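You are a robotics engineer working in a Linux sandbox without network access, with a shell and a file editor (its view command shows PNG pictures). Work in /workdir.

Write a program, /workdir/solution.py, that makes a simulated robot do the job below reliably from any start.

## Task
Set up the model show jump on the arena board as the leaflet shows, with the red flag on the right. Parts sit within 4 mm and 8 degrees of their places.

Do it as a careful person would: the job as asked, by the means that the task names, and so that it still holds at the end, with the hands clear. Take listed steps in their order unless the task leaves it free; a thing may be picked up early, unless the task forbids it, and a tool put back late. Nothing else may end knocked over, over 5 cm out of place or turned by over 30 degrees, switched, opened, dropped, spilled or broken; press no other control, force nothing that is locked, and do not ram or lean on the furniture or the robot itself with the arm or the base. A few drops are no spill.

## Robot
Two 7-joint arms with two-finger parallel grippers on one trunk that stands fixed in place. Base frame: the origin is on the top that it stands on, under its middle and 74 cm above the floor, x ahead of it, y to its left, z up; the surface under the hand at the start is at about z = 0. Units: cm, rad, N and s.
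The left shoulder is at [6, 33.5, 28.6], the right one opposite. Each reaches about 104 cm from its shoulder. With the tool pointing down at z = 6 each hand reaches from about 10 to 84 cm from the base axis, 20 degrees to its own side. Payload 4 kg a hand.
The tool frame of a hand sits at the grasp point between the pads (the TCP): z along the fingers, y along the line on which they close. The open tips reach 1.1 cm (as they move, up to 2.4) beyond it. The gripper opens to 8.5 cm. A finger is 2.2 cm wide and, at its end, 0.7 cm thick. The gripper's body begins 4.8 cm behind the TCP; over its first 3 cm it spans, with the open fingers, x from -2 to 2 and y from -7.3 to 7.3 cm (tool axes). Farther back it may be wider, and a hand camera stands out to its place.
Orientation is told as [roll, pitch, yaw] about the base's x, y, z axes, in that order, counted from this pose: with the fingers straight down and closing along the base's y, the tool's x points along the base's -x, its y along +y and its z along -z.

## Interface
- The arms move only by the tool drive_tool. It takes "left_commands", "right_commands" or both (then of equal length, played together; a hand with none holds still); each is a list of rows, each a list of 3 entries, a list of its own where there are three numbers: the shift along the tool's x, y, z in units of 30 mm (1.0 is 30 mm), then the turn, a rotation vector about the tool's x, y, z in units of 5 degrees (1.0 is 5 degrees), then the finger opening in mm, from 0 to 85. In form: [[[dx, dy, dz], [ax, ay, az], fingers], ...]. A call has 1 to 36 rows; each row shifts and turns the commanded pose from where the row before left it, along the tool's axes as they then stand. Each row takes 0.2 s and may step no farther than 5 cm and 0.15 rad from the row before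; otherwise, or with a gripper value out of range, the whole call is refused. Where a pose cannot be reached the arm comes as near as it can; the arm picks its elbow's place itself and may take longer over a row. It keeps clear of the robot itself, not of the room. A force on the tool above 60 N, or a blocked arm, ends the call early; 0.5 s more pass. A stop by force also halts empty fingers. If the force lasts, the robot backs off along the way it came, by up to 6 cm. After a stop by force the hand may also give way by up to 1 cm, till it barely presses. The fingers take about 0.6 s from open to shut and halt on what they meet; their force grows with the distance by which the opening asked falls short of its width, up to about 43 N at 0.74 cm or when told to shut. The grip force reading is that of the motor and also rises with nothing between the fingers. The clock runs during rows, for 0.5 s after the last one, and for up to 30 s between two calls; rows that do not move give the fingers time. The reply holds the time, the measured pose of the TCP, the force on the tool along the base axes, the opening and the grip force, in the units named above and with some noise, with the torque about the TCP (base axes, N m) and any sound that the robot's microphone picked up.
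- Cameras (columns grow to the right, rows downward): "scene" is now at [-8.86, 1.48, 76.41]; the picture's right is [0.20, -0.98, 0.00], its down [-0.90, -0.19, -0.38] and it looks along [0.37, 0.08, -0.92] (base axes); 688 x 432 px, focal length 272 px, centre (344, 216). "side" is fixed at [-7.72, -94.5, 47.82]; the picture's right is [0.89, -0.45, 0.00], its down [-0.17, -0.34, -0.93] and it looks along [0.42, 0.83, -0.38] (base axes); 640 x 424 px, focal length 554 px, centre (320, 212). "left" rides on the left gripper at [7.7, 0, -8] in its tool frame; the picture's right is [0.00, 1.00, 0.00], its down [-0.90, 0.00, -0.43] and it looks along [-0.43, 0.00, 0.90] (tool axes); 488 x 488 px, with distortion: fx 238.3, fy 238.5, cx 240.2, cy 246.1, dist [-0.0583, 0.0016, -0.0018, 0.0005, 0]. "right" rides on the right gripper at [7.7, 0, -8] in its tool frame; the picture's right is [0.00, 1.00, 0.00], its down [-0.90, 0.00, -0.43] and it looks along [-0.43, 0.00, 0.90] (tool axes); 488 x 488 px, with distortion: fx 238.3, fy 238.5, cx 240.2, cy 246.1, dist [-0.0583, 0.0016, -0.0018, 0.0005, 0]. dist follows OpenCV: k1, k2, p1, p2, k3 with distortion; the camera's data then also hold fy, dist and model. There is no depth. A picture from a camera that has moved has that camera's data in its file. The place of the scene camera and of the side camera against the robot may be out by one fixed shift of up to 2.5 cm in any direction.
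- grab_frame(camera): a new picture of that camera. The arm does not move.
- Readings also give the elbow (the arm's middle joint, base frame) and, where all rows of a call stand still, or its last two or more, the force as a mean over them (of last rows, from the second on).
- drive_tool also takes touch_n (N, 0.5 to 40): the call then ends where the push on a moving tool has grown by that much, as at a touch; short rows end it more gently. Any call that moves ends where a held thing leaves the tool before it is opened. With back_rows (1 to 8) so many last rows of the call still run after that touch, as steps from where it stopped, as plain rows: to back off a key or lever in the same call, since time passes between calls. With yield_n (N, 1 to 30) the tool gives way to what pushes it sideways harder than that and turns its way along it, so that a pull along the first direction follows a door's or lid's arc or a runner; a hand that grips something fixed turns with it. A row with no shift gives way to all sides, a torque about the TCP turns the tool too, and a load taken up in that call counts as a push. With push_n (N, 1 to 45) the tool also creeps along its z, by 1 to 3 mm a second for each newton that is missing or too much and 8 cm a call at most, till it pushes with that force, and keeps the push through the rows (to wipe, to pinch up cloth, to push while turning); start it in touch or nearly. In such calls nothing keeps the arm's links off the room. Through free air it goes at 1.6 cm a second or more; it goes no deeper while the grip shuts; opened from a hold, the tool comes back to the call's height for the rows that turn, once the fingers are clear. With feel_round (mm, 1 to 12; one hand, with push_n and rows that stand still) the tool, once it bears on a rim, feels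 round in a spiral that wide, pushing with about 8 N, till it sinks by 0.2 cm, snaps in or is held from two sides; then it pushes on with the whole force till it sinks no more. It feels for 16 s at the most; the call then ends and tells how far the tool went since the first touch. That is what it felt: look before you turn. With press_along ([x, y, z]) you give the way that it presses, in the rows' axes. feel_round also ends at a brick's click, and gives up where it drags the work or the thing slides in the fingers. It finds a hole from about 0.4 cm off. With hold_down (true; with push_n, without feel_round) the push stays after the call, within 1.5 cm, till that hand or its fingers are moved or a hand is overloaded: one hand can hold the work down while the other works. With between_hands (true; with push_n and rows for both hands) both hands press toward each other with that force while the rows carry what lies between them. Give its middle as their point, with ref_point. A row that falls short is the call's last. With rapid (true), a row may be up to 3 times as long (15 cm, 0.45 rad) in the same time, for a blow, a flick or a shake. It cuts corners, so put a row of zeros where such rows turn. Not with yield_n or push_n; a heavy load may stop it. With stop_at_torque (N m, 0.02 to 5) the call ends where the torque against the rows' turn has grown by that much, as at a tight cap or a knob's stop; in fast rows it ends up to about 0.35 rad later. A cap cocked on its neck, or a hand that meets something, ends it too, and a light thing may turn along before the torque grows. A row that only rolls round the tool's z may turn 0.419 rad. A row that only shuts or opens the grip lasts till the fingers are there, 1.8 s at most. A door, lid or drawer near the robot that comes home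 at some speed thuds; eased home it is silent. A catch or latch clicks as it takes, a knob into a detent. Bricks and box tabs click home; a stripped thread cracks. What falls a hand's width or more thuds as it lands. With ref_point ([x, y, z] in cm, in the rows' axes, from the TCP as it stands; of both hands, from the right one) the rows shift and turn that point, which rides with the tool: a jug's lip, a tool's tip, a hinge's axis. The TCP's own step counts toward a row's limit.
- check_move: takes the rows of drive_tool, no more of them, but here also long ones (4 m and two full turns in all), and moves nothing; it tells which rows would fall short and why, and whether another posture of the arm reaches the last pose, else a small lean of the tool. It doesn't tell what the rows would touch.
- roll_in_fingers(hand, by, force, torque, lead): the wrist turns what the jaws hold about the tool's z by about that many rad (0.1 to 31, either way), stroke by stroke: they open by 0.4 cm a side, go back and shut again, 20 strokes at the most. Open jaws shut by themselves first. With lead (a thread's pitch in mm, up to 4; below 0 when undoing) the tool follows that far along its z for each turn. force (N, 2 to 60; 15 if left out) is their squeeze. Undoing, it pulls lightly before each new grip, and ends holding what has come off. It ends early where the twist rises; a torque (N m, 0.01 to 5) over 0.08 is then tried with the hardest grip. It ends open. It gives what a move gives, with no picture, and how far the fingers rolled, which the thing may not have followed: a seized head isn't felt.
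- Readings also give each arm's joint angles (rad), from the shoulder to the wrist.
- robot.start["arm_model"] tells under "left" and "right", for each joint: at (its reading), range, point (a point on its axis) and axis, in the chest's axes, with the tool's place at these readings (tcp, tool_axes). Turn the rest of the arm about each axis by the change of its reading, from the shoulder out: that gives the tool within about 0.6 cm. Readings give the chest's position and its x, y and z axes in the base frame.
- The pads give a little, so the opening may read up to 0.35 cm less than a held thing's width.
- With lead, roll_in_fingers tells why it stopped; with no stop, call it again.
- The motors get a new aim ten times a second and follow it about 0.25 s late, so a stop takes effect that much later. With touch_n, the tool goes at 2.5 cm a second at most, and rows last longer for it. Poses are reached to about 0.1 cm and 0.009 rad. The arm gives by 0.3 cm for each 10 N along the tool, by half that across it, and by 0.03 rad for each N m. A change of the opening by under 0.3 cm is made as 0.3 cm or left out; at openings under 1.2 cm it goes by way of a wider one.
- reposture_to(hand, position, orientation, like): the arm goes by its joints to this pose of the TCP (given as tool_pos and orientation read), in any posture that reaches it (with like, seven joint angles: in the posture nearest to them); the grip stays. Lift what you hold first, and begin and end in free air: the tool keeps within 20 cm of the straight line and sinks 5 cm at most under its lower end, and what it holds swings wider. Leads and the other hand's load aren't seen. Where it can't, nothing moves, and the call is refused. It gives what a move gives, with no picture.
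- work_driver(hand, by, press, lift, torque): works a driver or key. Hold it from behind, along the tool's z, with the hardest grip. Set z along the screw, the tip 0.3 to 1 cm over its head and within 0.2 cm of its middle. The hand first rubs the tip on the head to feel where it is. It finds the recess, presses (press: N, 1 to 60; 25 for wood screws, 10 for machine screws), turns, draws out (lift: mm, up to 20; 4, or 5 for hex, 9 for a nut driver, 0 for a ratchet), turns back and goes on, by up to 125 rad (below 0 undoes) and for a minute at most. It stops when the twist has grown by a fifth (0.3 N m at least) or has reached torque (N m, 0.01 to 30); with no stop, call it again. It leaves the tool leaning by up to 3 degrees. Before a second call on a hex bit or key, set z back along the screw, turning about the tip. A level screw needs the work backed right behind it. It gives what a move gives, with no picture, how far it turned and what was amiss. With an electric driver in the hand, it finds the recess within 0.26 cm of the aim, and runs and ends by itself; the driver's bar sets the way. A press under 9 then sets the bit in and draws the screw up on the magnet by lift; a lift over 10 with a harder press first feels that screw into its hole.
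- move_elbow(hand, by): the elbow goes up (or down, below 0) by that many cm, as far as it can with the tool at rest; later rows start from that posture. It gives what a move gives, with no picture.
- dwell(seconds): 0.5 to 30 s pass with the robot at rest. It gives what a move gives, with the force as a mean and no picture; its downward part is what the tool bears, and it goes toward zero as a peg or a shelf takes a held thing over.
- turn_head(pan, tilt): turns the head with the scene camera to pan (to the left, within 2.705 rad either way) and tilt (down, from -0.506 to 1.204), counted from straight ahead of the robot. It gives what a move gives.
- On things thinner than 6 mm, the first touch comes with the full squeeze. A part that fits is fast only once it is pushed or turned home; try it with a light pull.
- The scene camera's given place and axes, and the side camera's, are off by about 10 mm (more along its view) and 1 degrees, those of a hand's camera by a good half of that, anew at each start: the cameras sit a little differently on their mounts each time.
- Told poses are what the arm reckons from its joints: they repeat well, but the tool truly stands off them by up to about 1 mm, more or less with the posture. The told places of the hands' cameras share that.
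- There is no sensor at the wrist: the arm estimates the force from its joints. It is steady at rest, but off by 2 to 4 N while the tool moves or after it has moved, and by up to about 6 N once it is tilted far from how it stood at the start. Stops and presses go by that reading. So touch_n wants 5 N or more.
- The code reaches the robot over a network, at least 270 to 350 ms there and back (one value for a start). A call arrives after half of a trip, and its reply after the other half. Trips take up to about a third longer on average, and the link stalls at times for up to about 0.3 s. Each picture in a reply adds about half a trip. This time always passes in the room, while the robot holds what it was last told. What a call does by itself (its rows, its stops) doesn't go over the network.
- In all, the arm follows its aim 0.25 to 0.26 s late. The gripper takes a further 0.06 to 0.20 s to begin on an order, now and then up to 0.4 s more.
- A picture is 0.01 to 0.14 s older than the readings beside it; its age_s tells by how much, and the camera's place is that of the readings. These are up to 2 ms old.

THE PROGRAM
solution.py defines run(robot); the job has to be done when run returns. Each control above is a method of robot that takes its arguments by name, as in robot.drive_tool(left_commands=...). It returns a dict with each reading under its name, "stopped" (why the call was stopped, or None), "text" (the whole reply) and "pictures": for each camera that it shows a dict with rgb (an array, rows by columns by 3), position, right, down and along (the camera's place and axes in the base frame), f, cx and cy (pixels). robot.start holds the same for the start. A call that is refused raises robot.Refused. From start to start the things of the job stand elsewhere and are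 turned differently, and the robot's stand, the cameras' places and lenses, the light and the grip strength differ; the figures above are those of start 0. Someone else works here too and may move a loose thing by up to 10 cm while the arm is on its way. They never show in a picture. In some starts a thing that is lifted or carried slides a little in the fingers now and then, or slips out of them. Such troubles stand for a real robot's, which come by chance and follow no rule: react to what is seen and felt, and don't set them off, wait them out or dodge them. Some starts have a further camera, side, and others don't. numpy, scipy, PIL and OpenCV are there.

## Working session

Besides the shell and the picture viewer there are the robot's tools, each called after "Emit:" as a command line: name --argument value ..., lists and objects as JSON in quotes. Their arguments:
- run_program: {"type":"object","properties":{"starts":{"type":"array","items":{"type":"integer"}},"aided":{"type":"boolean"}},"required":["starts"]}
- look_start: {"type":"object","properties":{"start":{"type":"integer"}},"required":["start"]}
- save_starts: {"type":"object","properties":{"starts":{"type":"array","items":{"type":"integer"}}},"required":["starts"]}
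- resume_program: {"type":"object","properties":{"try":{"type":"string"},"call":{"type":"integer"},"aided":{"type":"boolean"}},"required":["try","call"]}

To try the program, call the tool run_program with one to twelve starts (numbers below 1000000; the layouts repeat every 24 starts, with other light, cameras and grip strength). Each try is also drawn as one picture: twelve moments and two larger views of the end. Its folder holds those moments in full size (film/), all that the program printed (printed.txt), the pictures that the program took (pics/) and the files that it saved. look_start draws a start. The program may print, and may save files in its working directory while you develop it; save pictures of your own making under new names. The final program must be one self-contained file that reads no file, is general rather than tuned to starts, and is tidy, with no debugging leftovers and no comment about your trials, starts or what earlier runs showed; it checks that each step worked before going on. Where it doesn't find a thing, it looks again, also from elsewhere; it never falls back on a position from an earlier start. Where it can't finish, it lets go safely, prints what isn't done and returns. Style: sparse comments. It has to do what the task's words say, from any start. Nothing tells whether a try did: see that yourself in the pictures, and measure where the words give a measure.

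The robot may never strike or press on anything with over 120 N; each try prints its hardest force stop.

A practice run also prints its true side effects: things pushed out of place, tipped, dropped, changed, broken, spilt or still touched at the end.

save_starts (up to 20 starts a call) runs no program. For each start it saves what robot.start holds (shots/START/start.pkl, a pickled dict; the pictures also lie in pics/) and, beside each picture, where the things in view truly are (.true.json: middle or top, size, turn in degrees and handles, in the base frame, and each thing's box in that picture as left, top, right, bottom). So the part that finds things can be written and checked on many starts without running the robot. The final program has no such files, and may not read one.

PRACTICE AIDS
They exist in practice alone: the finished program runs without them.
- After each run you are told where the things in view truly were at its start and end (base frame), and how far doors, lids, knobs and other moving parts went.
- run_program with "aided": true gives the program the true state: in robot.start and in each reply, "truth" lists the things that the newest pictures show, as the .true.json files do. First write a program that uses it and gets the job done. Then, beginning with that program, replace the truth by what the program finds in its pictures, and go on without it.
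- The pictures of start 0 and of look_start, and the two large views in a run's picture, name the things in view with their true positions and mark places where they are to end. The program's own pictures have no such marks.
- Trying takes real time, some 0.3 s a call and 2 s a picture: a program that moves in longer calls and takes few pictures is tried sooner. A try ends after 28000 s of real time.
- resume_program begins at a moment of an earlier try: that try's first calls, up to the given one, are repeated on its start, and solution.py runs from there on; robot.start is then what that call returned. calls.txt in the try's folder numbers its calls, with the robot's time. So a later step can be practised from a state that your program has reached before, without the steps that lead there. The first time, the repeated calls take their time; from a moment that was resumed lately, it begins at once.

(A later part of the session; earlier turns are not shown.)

Emit:
run_program --starts '[1219,1226,1227,1228,1230,1232,1237,1238,1239,1242,1244,1246]' --aided true

```text
start 1219: the program ran to its end; ended at 894 s after 357 calls; force stops 0; side effects: none; picture: runs/037_start1219/film.png
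truly, at the start (base frame, cm): arena board middle [25.2, 15.6, 0.9], turned 94.0 degrees; short standard middle [34.9, 49.9, 6.6], turned -75.0 degrees; jump cup middle [9.4, -13.3, 0.8], turned 130.0 degrees; short standard middle [37.8, 39.1, 6.6], turned -75.0 degrees; jump cup middle [42.9, 20.6, 0.8], turned 98.0 degrees; red striped pole middle [21.5, 53.6, 1.8], turned -88.0 degrees; tall standard middle [33.4, 55.3, 8.6], turned -75.0 degrees; jump cup middle [23.4, -29.8, 0.8], turned 142.0 degrees; tall standard middle [36.3, 44.5, 8.6], turned -75.0 degrees; jump cup middle [24.0, -7.4, 0.8], turned -158.0 degrees; blue striped pole middle [26.5, 53.8, 1.8], turned -88.0 degrees; brick wall middle [35.4, -17.7, 2.5], turned 36.0 degrees; flower planter middle [43.0, 4.3, 1.6], turned 78.0 degrees; white flag middle [35.4, -4.5, 3.0], turned -5.0 degrees; flower planter middle [3.2, 10.4, 1.6], turned 111.0 degrees; red flag middle [41.6, -4.4, 3.0], turned 124.0 degrees
truly, at the end (base frame, cm): arena board middle [25.2, 15.6, 0.9], turned 94.0 degrees; short standard middle [24.3, 29.1, 6.7], turned 94.0 degrees; jump cup middle [26.0, 3.2, 8.9], turned 94.0 degrees; short standard middle [26.0, 2.1, 6.7], turned -86.0 degrees; jump cup middle [24.3, 28.1, 8.9], turned -86.0 degrees; red striped pole middle [25.2, 15.7, 9.1], turned 94.0 degrees; tall standard middle [18.1, 28.7, 8.7], turned 4.0 degrees; jump cup middle [18.2, 27.6, 11.9], turned -86.0 degrees; tall standard middle [19.8, 1.8, 8.7], turned -177.0 degrees; jump cup middle [19.8, 2.8, 11.9], turned 93.0 degrees; blue striped pole middle [19.0, 15.3, 12.1], turned 94.0 degrees; brick wall middle [25.2, 15.6, 3.8], turned 94.0 degrees; flower planter middle [30.9, 11.0, 2.9], turned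 94.0 degrees; white flag middle [19.9, 0.8, 18.4], turned -86.0 degrees; flower planter middle [30.4, 20.9, 2.9], turned -86.0 degrees; red flag middle [18.1, 29.7, 18.4], turned 94.0 degrees
The jump is set up.
sim 894 s, real 944 s, 115 pictures

start 1226: the program ran to its end; ended at 941 s after 367 calls; force stops 0; side effects: none; picture: runs/037_start1226/film.png
truly, at the start (base frame, cm): arena board middle [29.8, 24.1, 0.9], turned -40.0 degrees; short standard middle [58.9, 32.5, 6.6], turned -144.0 degrees; jump cup middle [14.6, 1.3, 0.8], turned -36.0 degrees; short standard middle [49.7, 26.0, 6.6], turned -144.0 degrees; jump cup middle [27.2, -4.0, 0.8], turned 20.0 degrees; red striped pole middle [46.7, 48.5, 1.8], turned -158.0 degrees; tall standard middle [63.4, 35.8, 8.6], turned -144.0 degrees; jump cup middle [7.5, -5.6, 0.8], turned 152.0 degrees; tall standard middle [54.3, 29.3, 8.6], turned -144.0 degrees; jump cup middle [15.5, -7.3, 0.8], turned -10.0 degrees; blue striped pole middle [48.5, 43.8, 1.8], turned -158.0 degrees; brick wall middle [-8.5, -16.1, 2.5], turned -8.0 degrees; flower planter middle [26.0, -30.3, 1.6], turned 112.0 degrees; white flag middle [26.5, -17.5, 3.0], turned -179.0 degrees; flower planter middle [11.2, 13.2, 1.6], turned 172.0 degrees; red flag middle [11.7, -12.9, 3.0], turned 143.0 degrees
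truly, at the end (base frame, cm): arena board middle [29.8, 24.1, 0.9], turned -41.0 degrees; short standard middle [19.6, 32.9, 6.7], turned 139.0 degrees; jump cup middle [39.3, 16.0, 8.9], turned 139.0 degrees; short standard middle [40.1, 15.3, 6.7], turned 50.0 degrees; jump cup middle [43.3, 20.8, 11.9], turned 139.0 degrees; red striped pole middle [29.8, 24.1, 9.1], turned 140.0 degrees; tall standard middle [23.6, 37.6, 8.7], turned 49.0 degrees; jump cup middle [20.4, 32.2, 8.9], turned -41.0 degrees; tall standard middle [44.1, 20.1, 8.7], turned 49.0 degrees; jump cup middle [24.4, 36.9, 11.9], turned -41.0 degrees; blue striped pole middle [33.9, 28.8, 12.1], turned -40.0 degrees; brick wall middle [29.9, 24.1, 3.8], turned -41.0 degrees; flower planter middle [22.4, 23.1, 2.9], turned -41.0 degrees; white flag middle [22.9, 38.2, 18.4], turned 140.0 degrees; flower planter middle [30.0, 16.7, 2.9], turned 140.0 degrees; red flag middle [44.8, 19.5, 18.4], turned -40.0 degrees
Trying again: the red flag wasn't made out in the fingers.
The jump is set up.
sim 941 s, real 1026 s, 119 pictures

start 1227: the program ran to its end; ended at 964 s after 370 calls; force stops 0; side effects: none; picture: runs/037_start1227/film.png
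truly, at the start (base frame, cm): arena board middle [26.4, 14.3, 0.9], turned -13.0 degrees; short standard middle [37.0, 46.0, 6.6], turned -92.0 degrees; jump cup middle [26.9, -5.0, 0.8], turned 139.0 degrees; short standard middle [36.5, 34.8, 6.6], turned -92.0 degrees; jump cup middle [56.1, -17.0, 0.8], turned -92.0 degrees; red striped pole middle [24.1, 48.2, 1.8], turned -81.0 degrees; tall standard middle [37.2, 51.6, 8.6], turned -92.0 degrees; jump cup middle [17.9, -5.9, 0.8], turned 121.0 degrees; tall standard middle [36.8, 40.4, 8.6], turned -92.0 degrees; jump cup middle [12.7, -25.5, 0.8], turned 118.0 degrees; blue striped pole middle [29.1, 49.1, 1.8], turned -81.0 degrees; brick wall middle [26.6, -18.6, 2.5], turned 110.0 degrees; flower planter middle [38.8, -34.6, 1.6], turned 159.0 degrees; white flag middle [55.5, -7.5, 3.0], turned -74.0 degrees; flower planter middle [39.4, -5.5, 1.6], turned -5.0 degrees; red flag middle [48.5, -11.1, 3.0], turned -55.0 degrees
truly, at the end (base frame, cm): arena board middle [26.5, 14.4, 0.9], turned -12.0 degrees; short standard middle [13.3, 17.3, 6.7], turned 77.0 degrees; jump cup middle [38.6, 11.8, 8.9], turned 168.0 degrees; short standard middle [39.7, 11.6, 6.7], turned -102.0 degrees; jump cup middle [14.3, 17.1, 8.9], turned -13.0 degrees; red striped pole middle [26.4, 14.5, 9.1], turned 167.0 degrees; tall standard middle [14.6, 23.3, 8.7], turned -13.0 degrees; jump cup middle [40.0, 17.8, 11.9], turned 168.0 degrees; tall standard middle [41.0, 17.6, 8.7], turned 78.0 degrees; jump cup middle [15.6, 23.1, 11.9], turned -13.0 degrees; blue striped pole middle [27.8, 20.4, 12.1], turned -12.0 degrees; brick wall middle [26.5, 14.4, 3.8], turned -12.0 degrees; flower planter middle [20.4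, 10.1, 2.9], turned -12.0 degrees; white flag middle [13.6, 23.5, 18.4], turned 167.0 degrees; flower planter middle [30.2, 8.0, 2.9], turned -12.0 degrees; red flag middle [42.0, 17.4, 18.4], turned -12.0 degrees
The jump is set up.
sim 963 s, real 1008 s, 119 pictures

start 1228: the program ran to its end; ended at 893 s after 344 calls; force stops 0; side effects: none; picture: runs/037_start1228/film.png
truly, at the start (base frame, cm): arena board middle [28.3, 22.5, 0.9], turned -100.0 degrees; short standard middle [42.3, 57.7, 6.6], turned -105.0 degrees; jump cup middle [16.4, -4.2, 0.8], turned -127.0 degrees; short standard middle [39.4, 46.9, 6.6], turned -105.0 degrees; jump cup middle [40.8, -20.1, 0.8], turned 8.0 degrees; red striped pole middle [22.0, 57.3, 1.8], turned -106.0 degrees; tall standard middle [43.7, 63.1, 8.6], turned -105.0 degrees; jump cup middle [35.8, 0.4, 0.8], turned 164.0 degrees; tall standard middle [40.8, 52.3, 8.6], turned -105.0 degrees; jump cup middle [40.9, -28.4, 0.8], turned 167.0 degrees; blue striped pole middle [26.8, 55.9, 1.8], turned -106.0 degrees; brick wall middle [18.0, -18.4, 2.5], turned 172.0 degrees; flower planter middle [42.1, 0.1, 1.6], turned -91.0 degrees; white flag middle [51.3, -6.9, 3.0], turned -163.0 degrees; flower planter middle [47.3, 14.8, 1.6], turned -179.0 degrees; red flag middle [26.5, -9.8, 3.0], turned -107.0 degrees
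truly, at the end (base frame, cm): arena board middle [28.3, 22.5, 0.9], turned -100.0 degrees; short standard middle [25.9, 9.2, 6.7], turned -100.0 degrees; jump cup middle [26.0, 10.2, 8.9], turned 80.0 degrees; short standard middle [30.8, 35.8, 6.7], turned 170.0 degrees; jump cup middle [36.7, 33.6, 11.9], turned -100.0 degrees; red striped pole middle [28.3, 22.4, 9.1], turned -101.0 degrees; tall standard middle [32.0, 8.0, 8.7], turned -100.0 degrees; jump cup middle [32.1, 9.1, 11.9], turned 80.0 degrees; tall standard middle [36.8, 34.6, 8.7], turned -100.0 degrees; jump cup middle [30.6, 34.7, 8.9], turned -100.0 degrees; blue striped pole middle [34.4, 21.2, 12.1], turned -101.0 degrees; brick wall middle [28.4, 22.5, 3.8], turned -100.0 degrees; flower planter middle [22.0, 18.6, 2.9], turned -100.0 degrees; white flag middle [37.0, 35.6, 18.4], turned 80.0 degrees; flower planter middle [23.8, 28.3, 2.9], turned 79.0 degrees; red flag middle [31.8, 7.1, 18.4], turned -100.0 degrees
The jump is set up.
sim 893 s, real 955 s, 113 pictures

start 1230: the program ran to its end; ended at 851 s after 343 calls; force stops 0; side effects: none; picture: runs/037_start1230/film.png
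truly, at the start (base frame, cm): arena board middle [30.2, 12.9, 0.9], turned -82.0 degrees; short standard middle [36.6, 50.0, 6.6], turned -95.0 degrees; jump cup middle [38.1, -18.9, 0.8], turned -140.0 degrees; short standard middle [35.6, 38.8, 6.6], turned -95.0 degrees; jump cup middle [35.0, -30.4, 0.8], turned 146.0 degrees; red striped pole middle [20.4, 48.8, 1.8], turned -98.0 degrees; tall standard middle [37.1, 55.5, 8.6], turned -95.0 degrees; jump cup middle [32.1, -39.8, 0.8], turned 18.0 degrees; tall standard middle [36.1, 44.4, 8.6], turned -95.0 degrees; jump cup middle [29.1, -12.9, 0.8], turned 158.0 degrees; blue striped pole middle [25.4, 48.1, 1.8], turned -98.0 degrees; brick wall middle [24.2, -30.4, 2.5], turned -94.0 degrees; flower planter middle [10.7, 2.9, 1.6], turned -95.0 degrees; white flag middle [44.9, -23.6, 3.0], turned -165.0 degrees; flower planter middle [13.2, -11.9, 1.6], turned 79.0 degrees; red flag middle [47.2, -32.2, 3.0], turned -164.0 degrees
truly, at the end (base frame, cm): arena board middle [30.2, 12.9, 0.9], turned -82.0 degrees; short standard middle [28.4, 26.3, 6.7], turned 98.0 degrees; jump cup middle [38.0, 1.4, 11.9], turned 98.0 degrees; short standard middle [32.0, -0.5, 6.7], turned 98.0 degrees; jump cup middle [28.6, 25.3, 8.9], turned -82.0 degrees; red striped pole middle [30.2, 12.9, 9.1], turned -83.0 degrees; tall standard middle [38.2, 0.4, 8.7], turned -82.0 degrees; jump cup middle [34.7, 26.1, 11.9], turned -82.0 degrees; tall standard middle [34.5, 27.1, 8.7], turned 98.0 degrees; jump cup middle [31.9, 0.5, 8.9], turned 98.0 degrees; blue striped pole middle [36.4, 13.6, 12.1], turned -82.0 degrees; brick wall middle [30.2, 12.9, 3.8], turned 98.0 degrees; flower planter middle [24.1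, 17.1, 2.9], turned 98.0 degrees; white flag middle [34.4, 28.1, 18.4], turned 98.0 degrees; flower planter middle [25.5, 7.2, 2.9], turned 98.0 degrees; red flag middle [38.3, -0.6, 18.4], turned -82.0 degrees
The jump is set up.
sim 851 s, real 924 s, 106 pictures

start 1232: the program ran to its end; ended at 824 s after 336 calls; force stops 0; side effects: none; picture: runs/037_start1232/film.png
truly, at the start (base frame, cm): arena board middle [23.5, 6.9, 0.9], turned -99.0 degrees; short standard middle [41.2, 37.1, 6.6], turned -91.0 degrees; jump cup middle [37.3, -26.1, 0.8], turned -73.0 degrees; short standard middle [41.1, 25.9, 6.6], turned -91.0 degrees; jump cup middle [37.3, -36.4, 0.8], turned -7.0 degrees; red striped pole middle [23.9, 46.4, 1.8], turned -110.0 degrees; tall standard middle [41.2, 42.7, 8.6], turned -91.0 degrees; jump cup middle [42.9, -12.4, 0.8], turned 22.0 degrees; tall standard middle [41.1, 31.5, 8.6], turned -91.0 degrees; jump cup middle [50.6, -22.8, 0.8], turned -33.0 degrees; blue striped pole middle [28.5, 44.7, 1.8], turned -110.0 degrees; brick wall middle [58.3, -16.3, 2.5], turned -5.0 degrees; flower planter middle [43.8, -0.1, 1.6], turned 149.0 degrees; white flag middle [49.9, -7.2, 3.0], turned -115.0 degrees; flower planter middle [25.0, -15.9, 1.6], turned -41.0 degrees; red flag middle [46.1, -31.1, 3.0], turned 163.0 degrees
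truly, at the end (base frame, cm): arena board middle [23.5, 6.8, 0.9], turned -99.0 degrees; short standard middle [25.6, 20.2, 6.7], turned 171.0 degrees; jump cup middle [25.5, 19.1, 8.9], turned -99.0 degrees; short standard middle [21.5, -6.5, 6.7], turned -99.0 degrees; jump cup middle [31.6, 18.2, 11.9], turned -99.0 degrees; red striped pole middle [23.5, 6.8, 9.1], turned -99.0 degrees; tall standard middle [27.6, -7.5, 8.7], turned -99.0 degrees; jump cup middle [27.8, -6.4, 11.9], turned 81.0 degrees; tall standard middle [31.7, 19.2, 8.7], turned 171.0 degrees; jump cup middle [21.6, -5.5, 8.9], turned 81.0 degrees; blue striped pole middle [29.7, 5.8, 12.1], turned 81.0 degrees; brick wall middle [23.5, 6.9, 3.8], turned 81.0 degrees; flower planter middle [17.3, 2.7, 2.9], turned 81.0 degrees; white flag middle [31.9, 20.1, 18.4], turned 81.0 degrees; flower planter middle [18.8, 12.6, 2.9], turned 81.0 degrees; red flag middle [27.5, -8.4, 18.4], turned -98.0 degrees
Trying again: the fingers missed the cup.
The jump is set up.
sim 824 s, real 896 s, 107 pictures

start 1237: the program ran to its end; ended at 852 s after 344 calls; force stops 0; side effects: none; picture: runs/037_start1237/film.png
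truly, at the start (base frame, cm): arena board middle [31.1, -22.4, 0.9], turned -80.0 degrees; short standard middle [36.4, 12.2, 6.6], turned -72.0 degrees; jump cup middle [12.8, -22.2, 0.8], turned 44.0 degrees; short standard middle [39.9, 1.6, 6.6], turned -72.0 degrees; jump cup middle [18.4, -67.7, 0.8], turned -125.0 degrees; red striped pole middle [13.4, 7.5, 1.8], turned -72.0 degrees; tall standard middle [34.6, 17.5, 8.6], turned -72.0 degrees; jump cup middle [6.0, -48.3, 0.8], turned -93.0 degrees; tall standard middle [38.1, 6.9, 8.6], turned -72.0 degrees; jump cup middle [29.3, -56.1, 0.8], turned -135.0 degrees; blue striped pole middle [18.2, 9.0, 1.8], turned -72.0 degrees; brick wall middle [17.5, -42.6, 2.5], turned 180.0 degrees; flower planter middle [6.2, -63.0, 1.6], turned 144.0 degrees; white flag middle [38.0, -45.4, 3.0], turned -64.0 degrees; flower planter middle [40.8, -63.4, 1.6], turned 74.0 degrees; red flag middle [32.3, -43.9, 3.0], turned 145.0 degrees
truly, at the end (base frame, cm): arena board middle [31.1, -22.4, 0.9], turned -80.0 degrees; short standard middle [33.4, -35.7, 6.7], turned 100.0 degrees; jump cup middle [29.0, -10.1, 8.9], turned -81.0 degrees; short standard middle [28.8, -9.1, 6.7], turned -171.0 degrees; jump cup middle [33.2, -34.7, 8.9], turned 100.0 degrees; red striped pole middle [31.1, -22.4, 9.1], turned 99.0 degrees; tall standard middle [39.5, -34.6, 8.7], turned 100.0 degrees; jump cup middle [39.3, -33.6, 11.9], turned 100.0 degrees; tall standard middle [34.9, -8.0, 8.7], turned -80.0 degrees; jump cup middle [35.1, -9.1, 11.9], turned -80.0 degrees; blue striped pole middle [37.2, -21.4, 12.1], turned -80.0 degrees; brick wall middle [31.2, -22.4, 3.8], turned -80.0 degrees; flower planter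 middle [26.6, -28.3, 2.9], turned -80.0 degrees; white flag middle [34.8, -7.0, 18.4], turned 100.0 degrees; flower planter middle [24.9, -18.4, 2.9], turned -80.0 degrees; red flag middle [39.7, -35.6, 18.4], turned -80.0 degrees
The jump is set up.
sim 852 s, real 934 s, 108 pictures

start 1238: the program ran to its end; ended at 1612 s after 629 calls; force stops 0; side effects: none; picture: runs/037_start1238/film.png
truly, at the start (base frame, cm): arena board middle [28.9, 23.4, 0.9], turned 87.0 degrees; short standard middle [38.7, 59.7, 6.6], turned -89.0 degrees; jump cup middle [39.7, -6.8, 0.8], turned -91.0 degrees; short standard middle [39.0, 48.5, 6.6], turned -89.0 degrees; jump cup middle [40.2, -24.8, 0.8], turned -149.0 degrees; red striped pole middle [19.2, 55.0, 1.8], turned -86.0 degrees; tall standard middle [38.6, 65.3, 8.6], turned -89.0 degrees; jump cup middle [43.2, 11.4, 0.8], turned -161.0 degrees; tall standard middle [38.8, 54.1, 8.6], turned -89.0 degrees; jump cup middle [27.6, 0.2, 0.8], turned -116.0 degrees; blue striped pole middle [24.2, 55.3, 1.8], turned -86.0 degrees; brick wall middle [17.8, -8.4, 2.5], turned 18.0 degrees; flower planter middle [35.7, -0.2, 1.6], turned -172.0 degrees; white flag middle [43.9, -2.8, 3.0], turned -94.0 degrees; flower planter middle [7.0, 7.1, 1.6], turned 61.0 degrees; red flag middle [54.4, -2.9, 3.0], turned 118.0 degrees
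truly, at the end (base frame, cm): arena board middle [28.8, 23.3, 0.9], turned 88.0 degrees; short standard middle [29.3, 36.8, 6.7], turned -92.0 degrees; jump cup middle [28.3, 10.8, 8.9], turned 87.0 degrees; short standard middle [28.2, 9.8, 6.7], turned -93.0 degrees; jump cup middle [23.1, 35.9, 11.9], turned -92.0 degrees; red striped pole middle [28.7, 23.3, 9.1], turned 88.0 degrees; tall standard middle [23.1, 37.0, 8.7], turned -2.0 degrees; jump cup middle [29.2, 35.7, 8.9], turned -92.0 degrees; tall standard middle [22.0, 10.0, 8.7], turned -92.0 degrees; jump cup middle [22.0, 11.1, 11.9], turned 88.0 degrees; blue striped pole middle [22.6, 23.6, 12.1], turned 87.0 degrees; brick wall middle [28.8, 23.3, 3.8], turned -92.0 degrees; flower planter middle [34.1, 18.1, 2.9], turned 88.0 degrees; white flag middle [22.0, 9.0, 18.4], turned -92.0 degrees; flower planter middle [34.4, 28.1, 2.9], turned 88.0 degrees; red flag middle [23.1, 38.0, 18.4], turned 88.0 degrees
The jump is set up.
sim 1612 s, real 1475 s, 196 pictures

start 1239: the program ran to its end; ended at 873 s after 339 calls; force stops 0; side effects: none; picture: runs/037_start1239/film.png
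truly, at the start (base frame, cm): arena board middle [27.6, 15.3, 0.9], turned -138.0 degrees; short standard middle [57.4, 35.6, 6.6], turned -134.0 degrees; jump cup middle [38.3, 4.1, 0.8], turned 141.0 degrees; short standard middle [49.5, 27.6, 6.6], turned -134.0 degrees; jump cup middle [19.1, 27.0, 0.8], turned -136.0 degrees; red striped pole middle [43.8, 44.8, 1.8], turned -134.0 degrees; tall standard middle [61.3, 39.6, 8.6], turned -134.0 degrees; jump cup middle [-5.9, 19.9, 0.8], turned 71.0 degrees; tall standard middle [53.4, 31.6, 8.6], turned -134.0 degrees; jump cup middle [15.8, -23.2, 0.8], turned 20.0 degrees; blue striped pole middle [47.4, 41.3, 1.8], turned -134.0 degrees; brick wall middle [-3.0, -15.3, 2.5], turned -69.0 degrees; flower planter middle [35.0, -1.0, 1.6], turned -110.0 degrees; white flag middle [19.1, -5.3, 3.0], turned -36.0 degrees; flower planter middle [18.6, -16.9, 1.6], turned -77.0 degrees; red flag middle [7.7, 3.3, 3.0], turned 146.0 degrees
truly, at the end (base frame, cm): arena board middle [27.6, 15.3, 0.9], turned -138.0 degrees; short standard middle [17.5, 6.3, 6.7], turned -138.0 degrees; jump cup middle [41.0, 18.9, 11.9], turned -138.0 degrees; short standard middle [37.7, 24.3, 6.7], turned 42.0 degrees; jump cup middle [36.9, 23.6, 8.9], turned -138.0 degrees; red striped pole middle [27.6, 15.3, 9.1], turned -138.0 degrees; tall standard middle [21.6, 1.7, 8.7], turned -138.0 degrees; jump cup middle [18.3, 7.0, 8.9], turned 42.0 degrees; tall standard middle [41.8, 19.7, 8.7], turned -138.0 degrees; jump cup middle [22.4, 2.4, 11.9], turned 41.0 degrees; blue striped pole middle [31.7, 10.6, 12.1], turned -138.0 degrees; brick wall middle [27.6, 15.3, 3.8], turned 42.0 degrees; flower planter middle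 [27.6, 22.8, 2.9], turned 42.0 degrees; white flag middle [42.5, 20.3, 18.4], turned 42.0 degrees; flower planter middle [20.2, 16.1, 2.9], turned 42.0 degrees; red flag middle [20.9, 1.1, 18.4], turned -138.0 degrees
Trying again: the fingers missed the short standard.
The jump is set up.
sim 872 s, real 948 s, 119 pictures

start 1242: the program ran to its end; ended at 911 s after 357 calls; force stops 0; side effects: none; picture: runs/037_start1242/film.png
truly, at the start (base frame, cm): arena board middle [28.9, 22.2, 0.9], turned -1.0 degrees; short standard middle [37.5, 49.9, 6.6], turned -91.0 degrees; jump cup middle [41.8, -28.0, 0.8], turned -115.0 degrees; short standard middle [37.3, 38.7, 6.6], turned -91.0 degrees; jump cup middle [20.4, -17.6, 0.8], turned -35.0 degrees; red striped pole middle [21.7, 50.7, 1.8], turned -99.0 degrees; tall standard middle [37.6, 55.5, 8.6], turned -91.0 degrees; jump cup middle [15.1, -3.5, 0.8], turned -102.0 degrees; tall standard middle [37.4, 44.3, 8.6], turned -91.0 degrees; jump cup middle [30.5, -27.0, 0.8], turned -45.0 degrees; blue striped pole middle [26.6, 49.9, 1.8], turned -99.0 degrees; brick wall middle [30.5, -2.9, 2.5], turned -119.0 degrees; flower planter middle [50.7, -19.8, 1.6], turned -88.0 degrees; white flag middle [44.9, -1.5, 3.0], turned -37.0 degrees; flower planter middle [45.7, 8.0, 1.6], turned 95.0 degrees; red flag middle [52.1, -11.3, 3.0], turned -60.0 degrees
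truly, at the end (base frame, cm): arena board middle [29.0, 22.2, 0.9], turned -1.0 degrees; short standard middle [15.5, 22.6, 6.7], turned -91.0 degrees; jump cup middle [16.6, 22.5, 8.9], turned -1.0 degrees; short standard middle [42.5, 21.9, 6.7], turned -91.0 degrees; jump cup middle [41.6, 28.2, 11.9], turned 179.0 degrees; red striped pole middle [28.9, 22.2, 9.1], turned 179.0 degrees; tall standard middle [15.7, 28.7, 8.7], turned 89.0 degrees; jump cup middle [41.5, 21.9, 8.9], turned 179.0 degrees; tall standard middle [42.6, 28.1, 8.7], turned -91.0 degrees; jump cup middle [16.7, 28.7, 11.9], turned -1.0 degrees; blue striped pole middle [29.2, 28.5, 12.1], turned 179.0 degrees; brick wall middle [29.0, 22.2, 3.8], turned 179.0 degrees; flower planter middle [23.8, 16.9, 2.9], turned -1.0 degrees; white flag middle [14.7, 28.7, 18.4], turned 178.0 degrees; flower planter middle [33.8, 16.6, 2.9], turned -1.0 degrees; red flag middle [43.6, 28.1, 18.4], turned -1.0 degrees
The jump is set up.
sim 910 s, real 976 s, 112 pictures

start 1244: the program ran to its end; ended at 880 s after 339 calls; force stops 0; side effects: none; picture: runs/037_start1244/film.png
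truly, at the start (base frame, cm): arena board middle [27.0, 22.6, 0.9], turned 93.0 degrees; short standard middle [42.8, 57.4, 6.6], turned -84.0 degrees; jump cup middle [10.3, -8.9, 0.8], turned 117.0 degrees; short standard middle [44.0, 46.3, 6.6], turned -84.0 degrees; jump cup middle [29.4, -9.8, 0.8], turned 16.0 degrees; red striped pole middle [23.1, 55.8, 1.8], turned -118.0 degrees; tall standard middle [42.1, 63.0, 8.6], turned -84.0 degrees; jump cup middle [26.3, -26.5, 0.8], turned -175.0 degrees; tall standard middle [43.4, 51.9, 8.6], turned -84.0 degrees; jump cup middle [43.9, -20.0, 0.8], turned 59.0 degrees; blue striped pole middle [27.5, 53.5, 1.8], turned -118.0 degrees; brick wall middle [23.9, -9.3, 2.5], turned 92.0 degrees; flower planter middle [31.1, -18.0, 1.6], turned -25.0 degrees; white flag middle [29.4, 1.6, 3.0], turned 103.0 degrees; flower planter middle [44.2, 3.4, 1.6], turned -159.0 degrees; red flag middle [40.3, -10.7, 3.0], turned 121.0 degrees
truly, at the end (base frame, cm): arena board middle [27.0, 22.6, 0.9], turned 93.0 degrees; short standard middle [26.2, 36.1, 6.7], turned 94.0 degrees; jump cup middle [21.6, 9.8, 11.9], turned 93.0 degrees; short standard middle [27.8, 9.2, 6.7], turned -87.0 degrees; jump cup middle [27.8, 10.2, 8.9], turned 93.0 degrees; red striped pole middle [27.0, 22.6, 9.1], turned 93.0 degrees; tall standard middle [20.0, 35.7, 8.7], turned 4.0 degrees; jump cup middle [20.1, 34.6, 11.9], turned -87.0 degrees; tall standard middle [21.6, 8.8, 8.7], turned -87.0 degrees; jump cup middle [26.3, 35.1, 8.9], turned -86.0 degrees; blue striped pole middle [20.8, 22.3, 12.1], turned 94.0 degrees; brick wall middle [27.0, 22.7, 3.8], turned -87.0 degrees; flower planter middle [32.2, 27.9, 2.9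], turned -86.0 degrees; white flag middle [21.7, 7.8, 18.4], turned -87.0 degrees; flower planter middle [32.8, 18.0, 2.9], turned 93.0 degrees; red flag middle [20.0, 36.6, 18.4], turned 94.0 degrees
Trying again: the fingers missed the cup.
The jump is set up.
sim 880 s, real 941 s, 112 pictures

start 1246: the program ran to its end; ended at 1002 s after 390 calls; force stops 0; side effects: none; picture: runs/037_start1246/film.png
truly, at the start (base frame, cm): arena board middle [21.6, 17.5, 0.9], turned -90.0 degrees; short standard middle [35.8, 51.4, 6.6], turned -98.0 degrees; jump cup middle [33.6, -10.1, 0.8], turned 79.0 degrees; short standard middle [34.3, 40.3, 6.6], turned -98.0 degrees; jump cup middle [24.4, -17.0, 0.8], turned -60.0 degrees; red striped pole middle [12.9, 53.7, 1.8], turned -100.0 degrees; tall standard middle [36.6, 56.9, 8.6], turned -98.0 degrees; jump cup middle [6.5, 11.8, 0.8], turned -58.0 degrees; tall standard middle [35.1, 45.8, 8.6], turned -98.0 degrees; jump cup middle [25.9, -26.6, 0.8], turned -19.0 degrees; blue striped pole middle [17.8, 52.8, 1.8], turned -100.0 degrees; brick wall middle [8.3, -17.5, 2.5], turned -106.0 degrees; flower planter middle [36.0, 8.1, 1.6], turned -97.0 degrees; white flag middle [34.6, -0.5, 3.0], turned -26.0 degrees; flower planter middle [20.7, -4.6, 1.6], turned 62.0 degrees; red flag middle [45.1, -19.0, 3.0], turned -20.0 degrees
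truly, at the end (base frame, cm): arena board middle [21.6, 17.2, 0.9], turned -91.0 degrees; short standard middle [21.9, 30.8, 6.7], turned -1.0 degrees; jump cup middle [27.6, 4.7, 11.9], turned 89.0 degrees; short standard middle [21.4, 3.7, 6.7], turned 89.0 degrees; jump cup middle [21.4, 4.8, 8.9], turned 89.0 degrees; red striped pole middle [21.6, 17.2, 9.1], turned 89.0 degrees; tall standard middle [27.6, 3.6, 8.7], turned 88.0 degrees; jump cup middle [21.8, 29.7, 8.9], turned -91.0 degrees; tall standard middle [28.1, 30.6, 8.7], turned -1.0 degrees; jump cup middle [28.0, 29.6, 11.9], turned -91.0 degrees; blue striped pole middle [27.8, 17.1, 12.1], turned 89.0 degrees; brick wall middle [21.6, 17.2, 3.8], turned 89.0 degrees; flower planter middle [16.2, 22.4, 2.9], turned -91.0 degrees; white flag middle [28.1, 31.5, 18.4], turned 89.0 degrees; flower planter middle [16.0, 12.3, 2.9], turned 89.0 degrees; red flag middle [27.6, 2.6, 18.4], turned -91.0 degrees
Trying again: the fingers missed the cup.
The jump is set up.
sim 1001 s, real 1054 s, 122 pictures
```

```bash
cd /workdir && ls runs | cut -c1-3 | uniq -c | tail -3; ls runs/037_start1238; python sm.py 037_start1238 037_start1226 | cut -c1-200
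```

```text
     12 031
     12 036
     12 037
calls.txt
film
film.png
log.txt
pics
printed.txt
snaps.pkl
solution.py
== 037_start1238
196/524s wall l w2.2 t12> 0.4 looks46 g0.98 g0.98 g0.98/198 [0.05 0.05] | low 0.51 
214/571s planter l w6.0 t0> -0.5 g0.78 g0.78 g0.72/252 [0.49 0.06] [0.46 0.11] FEEL [0.07 0.15] | low 0.68 MOVED 0.26 0.3
246/659s planter r w2.2 t24>STAGE 3.8 g0.96 g0.96 g0.96/242 | low 0.87 
269/731s planter l w6.0 t0> -0.3 g0.67 g0.70 g0.68/234 [0.48 0.09] [0.48 0.06] FEEL [-0.06 0.22] | low 0.70 
      394/1045s ('short standard', '[38.76 59.67  0.58] y-176.3 t0.0', 'up 1.00', [0.68, 0.74, 0.74], 'lead 1.00') (2.3s)
396/1052s short standard l w1.4 t0> -0.3 looks44 g0.90 g0.90 g0.90/151 [-0.08 0.07] | low 0.82 
413/1093s short standard l w1.4 t0> 0.1 [0.11 0.07] | low 0.92 
430/1130s tall standard l w1.4 t0> -0.2 g0.86 g0.86 g0.86/179 [-0.12 0.13] | low 0.70 
447/1173s tall standard l w1.4 t12> 0.2 g0.86 g0.87 g0.86/192 [-0.02 0.08] | low 0.67 
464/1212s cup l w4.29 t0> -0.5 g0.63 g0.58 g0.63/169 [0.05 0.05] | low 0.56 
486/1263s cup l w4.29 t0> -0.5 g0.53 g0.50 g0.53/178 [-0.11 0.02] | low 0.61 
503/1304s cup l w4.29 t0> 1.4 g0.70 g0.69 g0.71/189 [0.05 0.03] | low 0.55 
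529/1363s cup r w2.18 t12> 2.6 g0.68 g0.51 g0.63/188 [0.01 0.09] | low 0.70 
548/1418s red pole l w1.2 t12> 1.1 g0.66 g0.73 g0.66/223 [-0.02 0.08] | low 0.65 
566/1464s blue pole l w1.2 t12> 1.6 g0.95 g0.94 g0.96/230 [0.93 0.16] [0.15 0.10] | low 0.54 
588/1520s red flag l w2.09 t0> 1.0 g0.81 g0.82 g0.83/137 [0.08 0.01] | low 0.82 
610/1565s white flag l w2.09 t0> -0.4 g0.72 g0.72 g0.29/165 [-0.01 0.04] | low 0.60 
    629/1612s The jump is set up.
    629/1612s sim 1612 s, real 1475 s, 196 pictures
== 037_start1226
44/137s wall l w2.2 t0> 0.4 looks13 g0.56 g0.55 g0.22/176 [0.07 0.06] | low 0.63 
62/180s planter r w6.0 t0> -0.5 g0.90 g0.85 g0.90/236 [0.41 0.05] [0.45 0.02] FEEL [0.05 0.17] | low 0.67 
85/240s planter r w6.0 t12> 1.9 g0.59 g0.63 g0.61/237 [0.12 0.04] | low 0.61 
104/291s short standard l w1.4 t0> -0.6 [0.04 0.03] | low 0.93 
122/337s short standard l w1.4 t53> 3.2 g0.89 g0.90 g0.89/189 [0.06 0.07] | low 0.71 
139/374s tall standard l w1.4 t0> -0.6 g0.94 g0.95 g0.94/170 [1.06 0.05] [0.06 0.05] | low 0.76 
160/420s tall standard l w1.4 t12> 0.3 g0.91 g0.91 g0.91/183 [0.21 0.09] | low 0.78 
177/461s cup l w4.29 t0> -0.4 g0.60 g0.59 g0.60/162 [-0.14 0.08] | low 0.65 
201/516s cup l w4.29 t0> -0.4 g0.74 g0.73 g0.54/164 [0.04 0.14] | low 0.48 
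218/556s cup l w4.29 t12> 0.5 g0.48 g0.51 g0.47/158 [0.00 0.03] | low 0.71 
239/610s cup l w2.18 t24>STAGE 5.7 g0.51 g0.53 g0.46/137 | low 0.78 
254/654s cup r w2.18 t24> 1.7 g0.74 g0.72 g0.68/218 [0.00 0.06] | low 0.57 
272/701s red pole l w1.2 t0> 0.1 g0.85 g0.87 g0.27/241 [0.07 0.06] | low 0.64 
289/738s blue pole l w1.2 t0> -0.2 g0.93 g0.96 g0.95/239 [0.12 0.08] | low 0.69 
307/786s red flag l w2.09 t0> -0.2 g0.81 g0.81 g0.50/157 g0.51 g0.56 g0.48 | low 0.38 
    314/805s Trying again: the red flag wasn't made out in the fingers.
325/833s red flag l w2.09 t0> -0.2 g0.89 g0.89 g0.89/141 [-0.05 0.07] | low 0.73 
344/884s white flag l w2.09 t12> 0.9 g0.77 g0.80 g0.45/163 [0.04 0.08] | low 0.68 
    367/941s The jump is set up.
    367/941s sim 941 s, real 1026 s, 119 pictures
```

```bash
cd /workdir && for s in 037_start1232 037_start1244 037_start1246 037_start1239 036_start1209; do echo == $s; grep -v "PIC\|repos\|travel" runs/$s/log.txt | grep -B7 -A3 "fingers missed" | sed 's/ q \[[^]]*\]//' | cut -c1-210; done
```

```text
== 037_start1232
195/477s observe ('lack', [], [('cup', '[ 36.23 -36.21   0.  ] y-7.3 t0.0', 0.11, 1.0)]) (0.6s)
195/477s choose ('cup', '[ 36.23 -36.21   0.  ] y-7.3 t0.0', 'right', 'w', 4.29, '[ 37.27 -36.34   2.45] y-97.3 t0.0', 'the cup on the right short standard', 'cost -0.3') (0.1s)
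196/480s     drive r <module>>take 3 [ 37.24 -36.26  10.86] y-97.1 t0.3 err [-0.03  0.08 -0.09] 0.35 w 5.8 F [1.0, -1.3, -1.0]  
197/485s     drive r take>move 19 [ 37.16 -36.28   2.34] y-97.1 t0.3 err [-0.11  0.06 -0.11] 0.35 w 5.8 F [1.4, -0.4, -1.0]  
198/486s     drive r take>set_fingers 3 [ 37.16 -36.27   2.39] y-97.0 t0.1 err [-0.08  0.05 -0.03] 0.26 w 3.49 F [1.2, -1.4, 0.2]  
199/488s     drive r take>set_fingers 3 [ 37.16 -36.27   2.39] y-97.0 t0.1 err [-0.06  0.04 -0.02] 0.18 w 5.8 F [1.2, -1.3, 0.2]  
200/490s     drive r take>move 3 [ 37.26 -36.31  10.94] y-97.0 t0.0 err [-0.01  0.03 -0.01] 0.28 w 5.8 F [0.7, -1.0, -1.6]  
200/490s Trying again: the fingers missed the cup.
200/490s choose ('cup', '[ 49.68 -22.25   0.  ] y-32.8 t0.0', 'right', 'w', 4.29, '[ 50.57 -22.82   2.45] y-122.8 t0.0', 'the cup on the right short standard', 'cost 0.4') (0.1s)
202/492s observe ('lack', [], [('cup', '[ 36.91 -25.04   0.  ] y-72.4 t0.0', 0.12, 1.0), ('red flag', '[ 47.06 -31.31   0.  ] y163.0 t0.0', 0.08, 0.28), ('cup', '[ 49.75 -22.19   0.  ] y-33.3 t0.0', 0.11, 1.0)]
202/492s choose ('cup', '[ 49.75 -22.19   0.  ] y-33.3 t0.0', 'right', 'w', 4.29, '[ 50.64 -22.76   2.45] y-123.3 t0.0', 'the cup on the right short standard', 'cost -0.3') (0.1s)
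== 037_start1244
207/524s observe ('lack', [], [('red flag', '[ 40.85 -11.44   0.  ] y120.7 t0.1', 0.09, 1.0), ('cup', '[ 43.36 -20.88   0.  ] y59.4 t0.0', 0.12, 1.0)]) (0.5s)
207/524s choose ('cup', '[ 43.36 -20.88   0.  ] y59.4 t0.0', 'left', 'w', 4.29, '[ 43.6  -19.8    2.63] y149.4 t12.0', 'the cup on the right short standard', 'cost 0.8') (0.1s)
208/527s     drive l <module>>take 3 [ 42.04 -18.96  10.96] y149.2 t12.0 err [-0.04 -0.05  0.01] 0.24 w 5.85 F [-1.1, 1.1, -0.7]  
209/532s     drive l take>move 19 [ 43.65 -19.78   2.59] y149.2 t12.0 err [ 0.05  0.02 -0.04] 0.30 w 5.85 F [0.6, 1.1, -0.2]  
210/533s     drive l take>set_fingers 3 [ 43.65 -19.75   2.55] y149.2 t12.0 err [ 0.03  0.04 -0.07] 0.21 w 3.51 F [0.5, 0.9, -0.2]  
211/535s     drive l take>set_fingers 3 [ 43.66 -19.75   2.55] y149.3 t12.0 err [ 0.03  0.03 -0.05] 0.18 w 5.85 F [0.5, 1.0, -0.1]  
212/536s     drive l take>move 3 [ 42.05 -18.88  10.94] y149.3 t12.0 err [-0.03  0.03 -0.01] 0.20 w 5.85 F [0.0, -0.2, 1.1]  
212/536s Trying again: the fingers missed the cup.
212/536s choose ('cup', '[ 43.36 -20.88   0.  ] y59.4 t0.0', 'right', 'w', 2.18, '[ 43.75 -20.24   2.88] y-120.6 t24.0', 'the cup on the right tall standard', 'cost 3.2') (0.5s)
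216/554s observe ('lack', ['cup'], [('cup', '[ 27.24 -26.46   0.  ] y-175.0 t0.0', 0.18, 1.0)]) (0.6s)
218/563s observe ('lack', [], [('white flag', '[29.69  0.63  0.  ] y103.3 t0.0', 0.21, 1.0), ('cup', '[ 51.14 -21.4    0.  ] y67.6 t0.0', 0.2, 0.37)]) (0.9s)
== 037_start1246
254/662s observe ('lack', [], [('cup', '[ 5.99 12.52  0.  ] y-57.9 t0.0', 0.11, 1.0)]) (0.3s)
254/662s choose ('cup', '[ 5.99 12.52  0.  ] y-57.9 t0.0', 'right', 'w', 4.29, '[ 6.55 11.63  2.45] y32.1 t0.0', 'the cup on the left short standard', 'cost 0.6') (0.3s)
255/665s     drive r <module>>take 3 [ 6.63 11.7  11.05] y32.4 t0.2 err [0.08 0.07 0.1 ] 0.34 w 5.81 F [-0.3, -0.8, 0.4]  
256/669s     drive r take>move 19 [ 6.56 11.66  2.44] y32.1 t0.0 err [ 0.01  0.03 -0.01] 0.04 w 5.81 F [-1.5, -0.1, 1.9]  
257/671s     drive r take>set_fingers 3 [ 6.61 11.69  2.43] y31.9 t0.1 err [ 0.06  0.05 -0.02] 0.28 w 3.52 F [-1.1, 0.2, 1.6]  
258/673s     drive r take>set_fingers 3 [ 6.61 11.69  2.43] y31.9 t0.1 err [ 0.04  0.04 -0.01] 0.20 w 5.81 F [-1.1, 0.2, 1.5]  
259/674s     drive r take>move 3 [ 6.59 11.66 11.02] y31.9 t0.2 err [0.04 0.03 0.07] 0.31 w 5.81 F [-0.4, -0.4, -0.8]  
259/674s Trying again: the fingers missed the cup.
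259/674s choose ('cup', '[ 5.99 12.52  0.  ] y-57.9 t0.0', 'right', 'w', 2.18, '[ 6.39 11.88  2.88] y122.2 t24.0', 'the cup on the left short standard', 'cost 2.1') (0.4s)
261/681s observe ('lack', ['cup'], []) (0.3s)
263/688s observe ('lack', ['cup'], []) (0.3s)
== 037_start1239
137/395s     drive l take>move 19 [56.79 36.26 12.05] y48.9 t0.3 err [ 0.07  0.   -0.12] 0.28 w 2.89 F [-1.5, 0.0, 1.6]  
138/397s     drive l take>set_fingers 3 [56.79 36.26 12.1 ] y48.9 t0.3 err [ 0.05  0.   -0.03] 0.15 w 1.4 F [-1.6, 0.1, 1.8]  
139/397s grip fit 0.08 moved [ 0.  0. -0.] [-0.  0.  0.]
139/397s grip fit 0.07 moved [-0.  0. -0.] [-0.  0.  0.]
139/397s grip fit 0.09 moved [-0.   -0.06 -0.  ] [-0.  0.  0.]
140/399s     drive l take>set_fingers 3 [56.79 36.26 12.09] y48.9 t0.3 err [ 0.04  0.   -0.03] 0.11 w 2.89 F [-1.6, -0.1, 1.4]  
141/400s     drive l take>move 3 [56.63 36.26 20.72] y48.9 t0.0 err [-0.1   0.01  0.05] 0.07 w 2.89 F [-1.6, -0.1, 0.4]  
141/400s Trying again: the fingers missed the short standard.
141/400s choose ('short standard', '[56.71 36.27  0.55] y48.9 t0.1', 'left', 'w', 1.4, '[56.72 36.26 12.17] y-131.1 t0.1', 'the right short standard', 'cost 0.8') (0.4s)
143/408s observe ('lack', [], [('blue pole', '[47.31 41.41  1.82] y46.8 t0.1', 0.17, 1.0), ('red pole', '[43.65 44.85  1.79] y-133.3 t0.1', 0.19, 1.0), ('short standard', '[56.74 36.24  0.57] y51.1 t0.1', 0.13,
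143/408s choose ('short standard', '[56.74 36.24  0.57] y51.1 t0.1', 'left', 'w', 1.4, '[56.75 36.22 12.18] y-128.9 t0.1', 'the right short standard', 'cost -0.2') (0.3s)
== 036_start1209
213/556s observe ('lack', [], [('cup', '[ 27.22 -35.86   0.  ] y142.9 t0.0', 0.12, 1.0)]) (0.7s)
213/556s choose ('cup', '[ 27.22 -35.86   0.  ] y142.9 t0.0', 'left', 'w', 4.29, '[ 26.59 -34.95   2.63] y52.9 t12.0', 'the cup on the right short standard', 'cost 1.1') (0.1s)
214/558s     drive l <module>>take 3 [ 27.71 -33.58  11.08] y53.0 t12.2 err [ 0.05 -0.04  0.13] 0.30 w 5.8 F [-1.5, -0.1, -1.6]  
215/563s     drive l take>move 19 [ 26.64 -34.96   2.61] y53.0 t12.2 err [ 0.05 -0.01 -0.02] 0.26 w 5.8 F [0.7, 0.3, 1.2]  
216/565s     drive l take>set_fingers 3 [ 26.63 -34.96   2.73] y53.0 t12.2 err [ 0.03 -0.01  0.1 ] 0.23 w 3.52 F [1.0, 0.5, 1.0]  
217/567s     drive l take>set_fingers 3 [ 26.63 -34.96   2.73] y53.0 t12.2 err [ 0.02 -0.01  0.07] 0.16 w 5.8 F [1.0, 0.6, 1.1]  
218/568s     drive l take>move 3 [ 27.72 -33.57  10.93] y53.0 t12.2 err [ 0.06 -0.03 -0.02] 0.30 w 5.8 F [-0.4, -0.1, -0.4]  
218/568s Trying again: the fingers missed the cup.
218/568s choose ('cup', '[ 27.22 -35.86   0.  ] y142.9 t0.0', 'left', 'w', 2.18, '[ 26.92 -35.63   2.82] y142.9 t12.0', 'the cup on the right tall standard', 'cost 1.9') (0.1s)
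221/578s observe ('lack', [], [('cup', '[ 20.52 -43.62   0.  ] y32.4 t0.0', 0.14, 1.0), ('cup', '[ 27.72 -41.66   0.  ] y144.0 t0.0', 0.16, 0.42)]) (1.2s)
221/578s choose ('cup', '[ 20.52 -43.62   0.  ] y32.4 t0.0', 'right', 'w', 2.18, '[ 21.46 -43.03   2.82] y32.5 t37.0', 'the cup on the right tall standard', 'cost 3.1') (0.2s)
```

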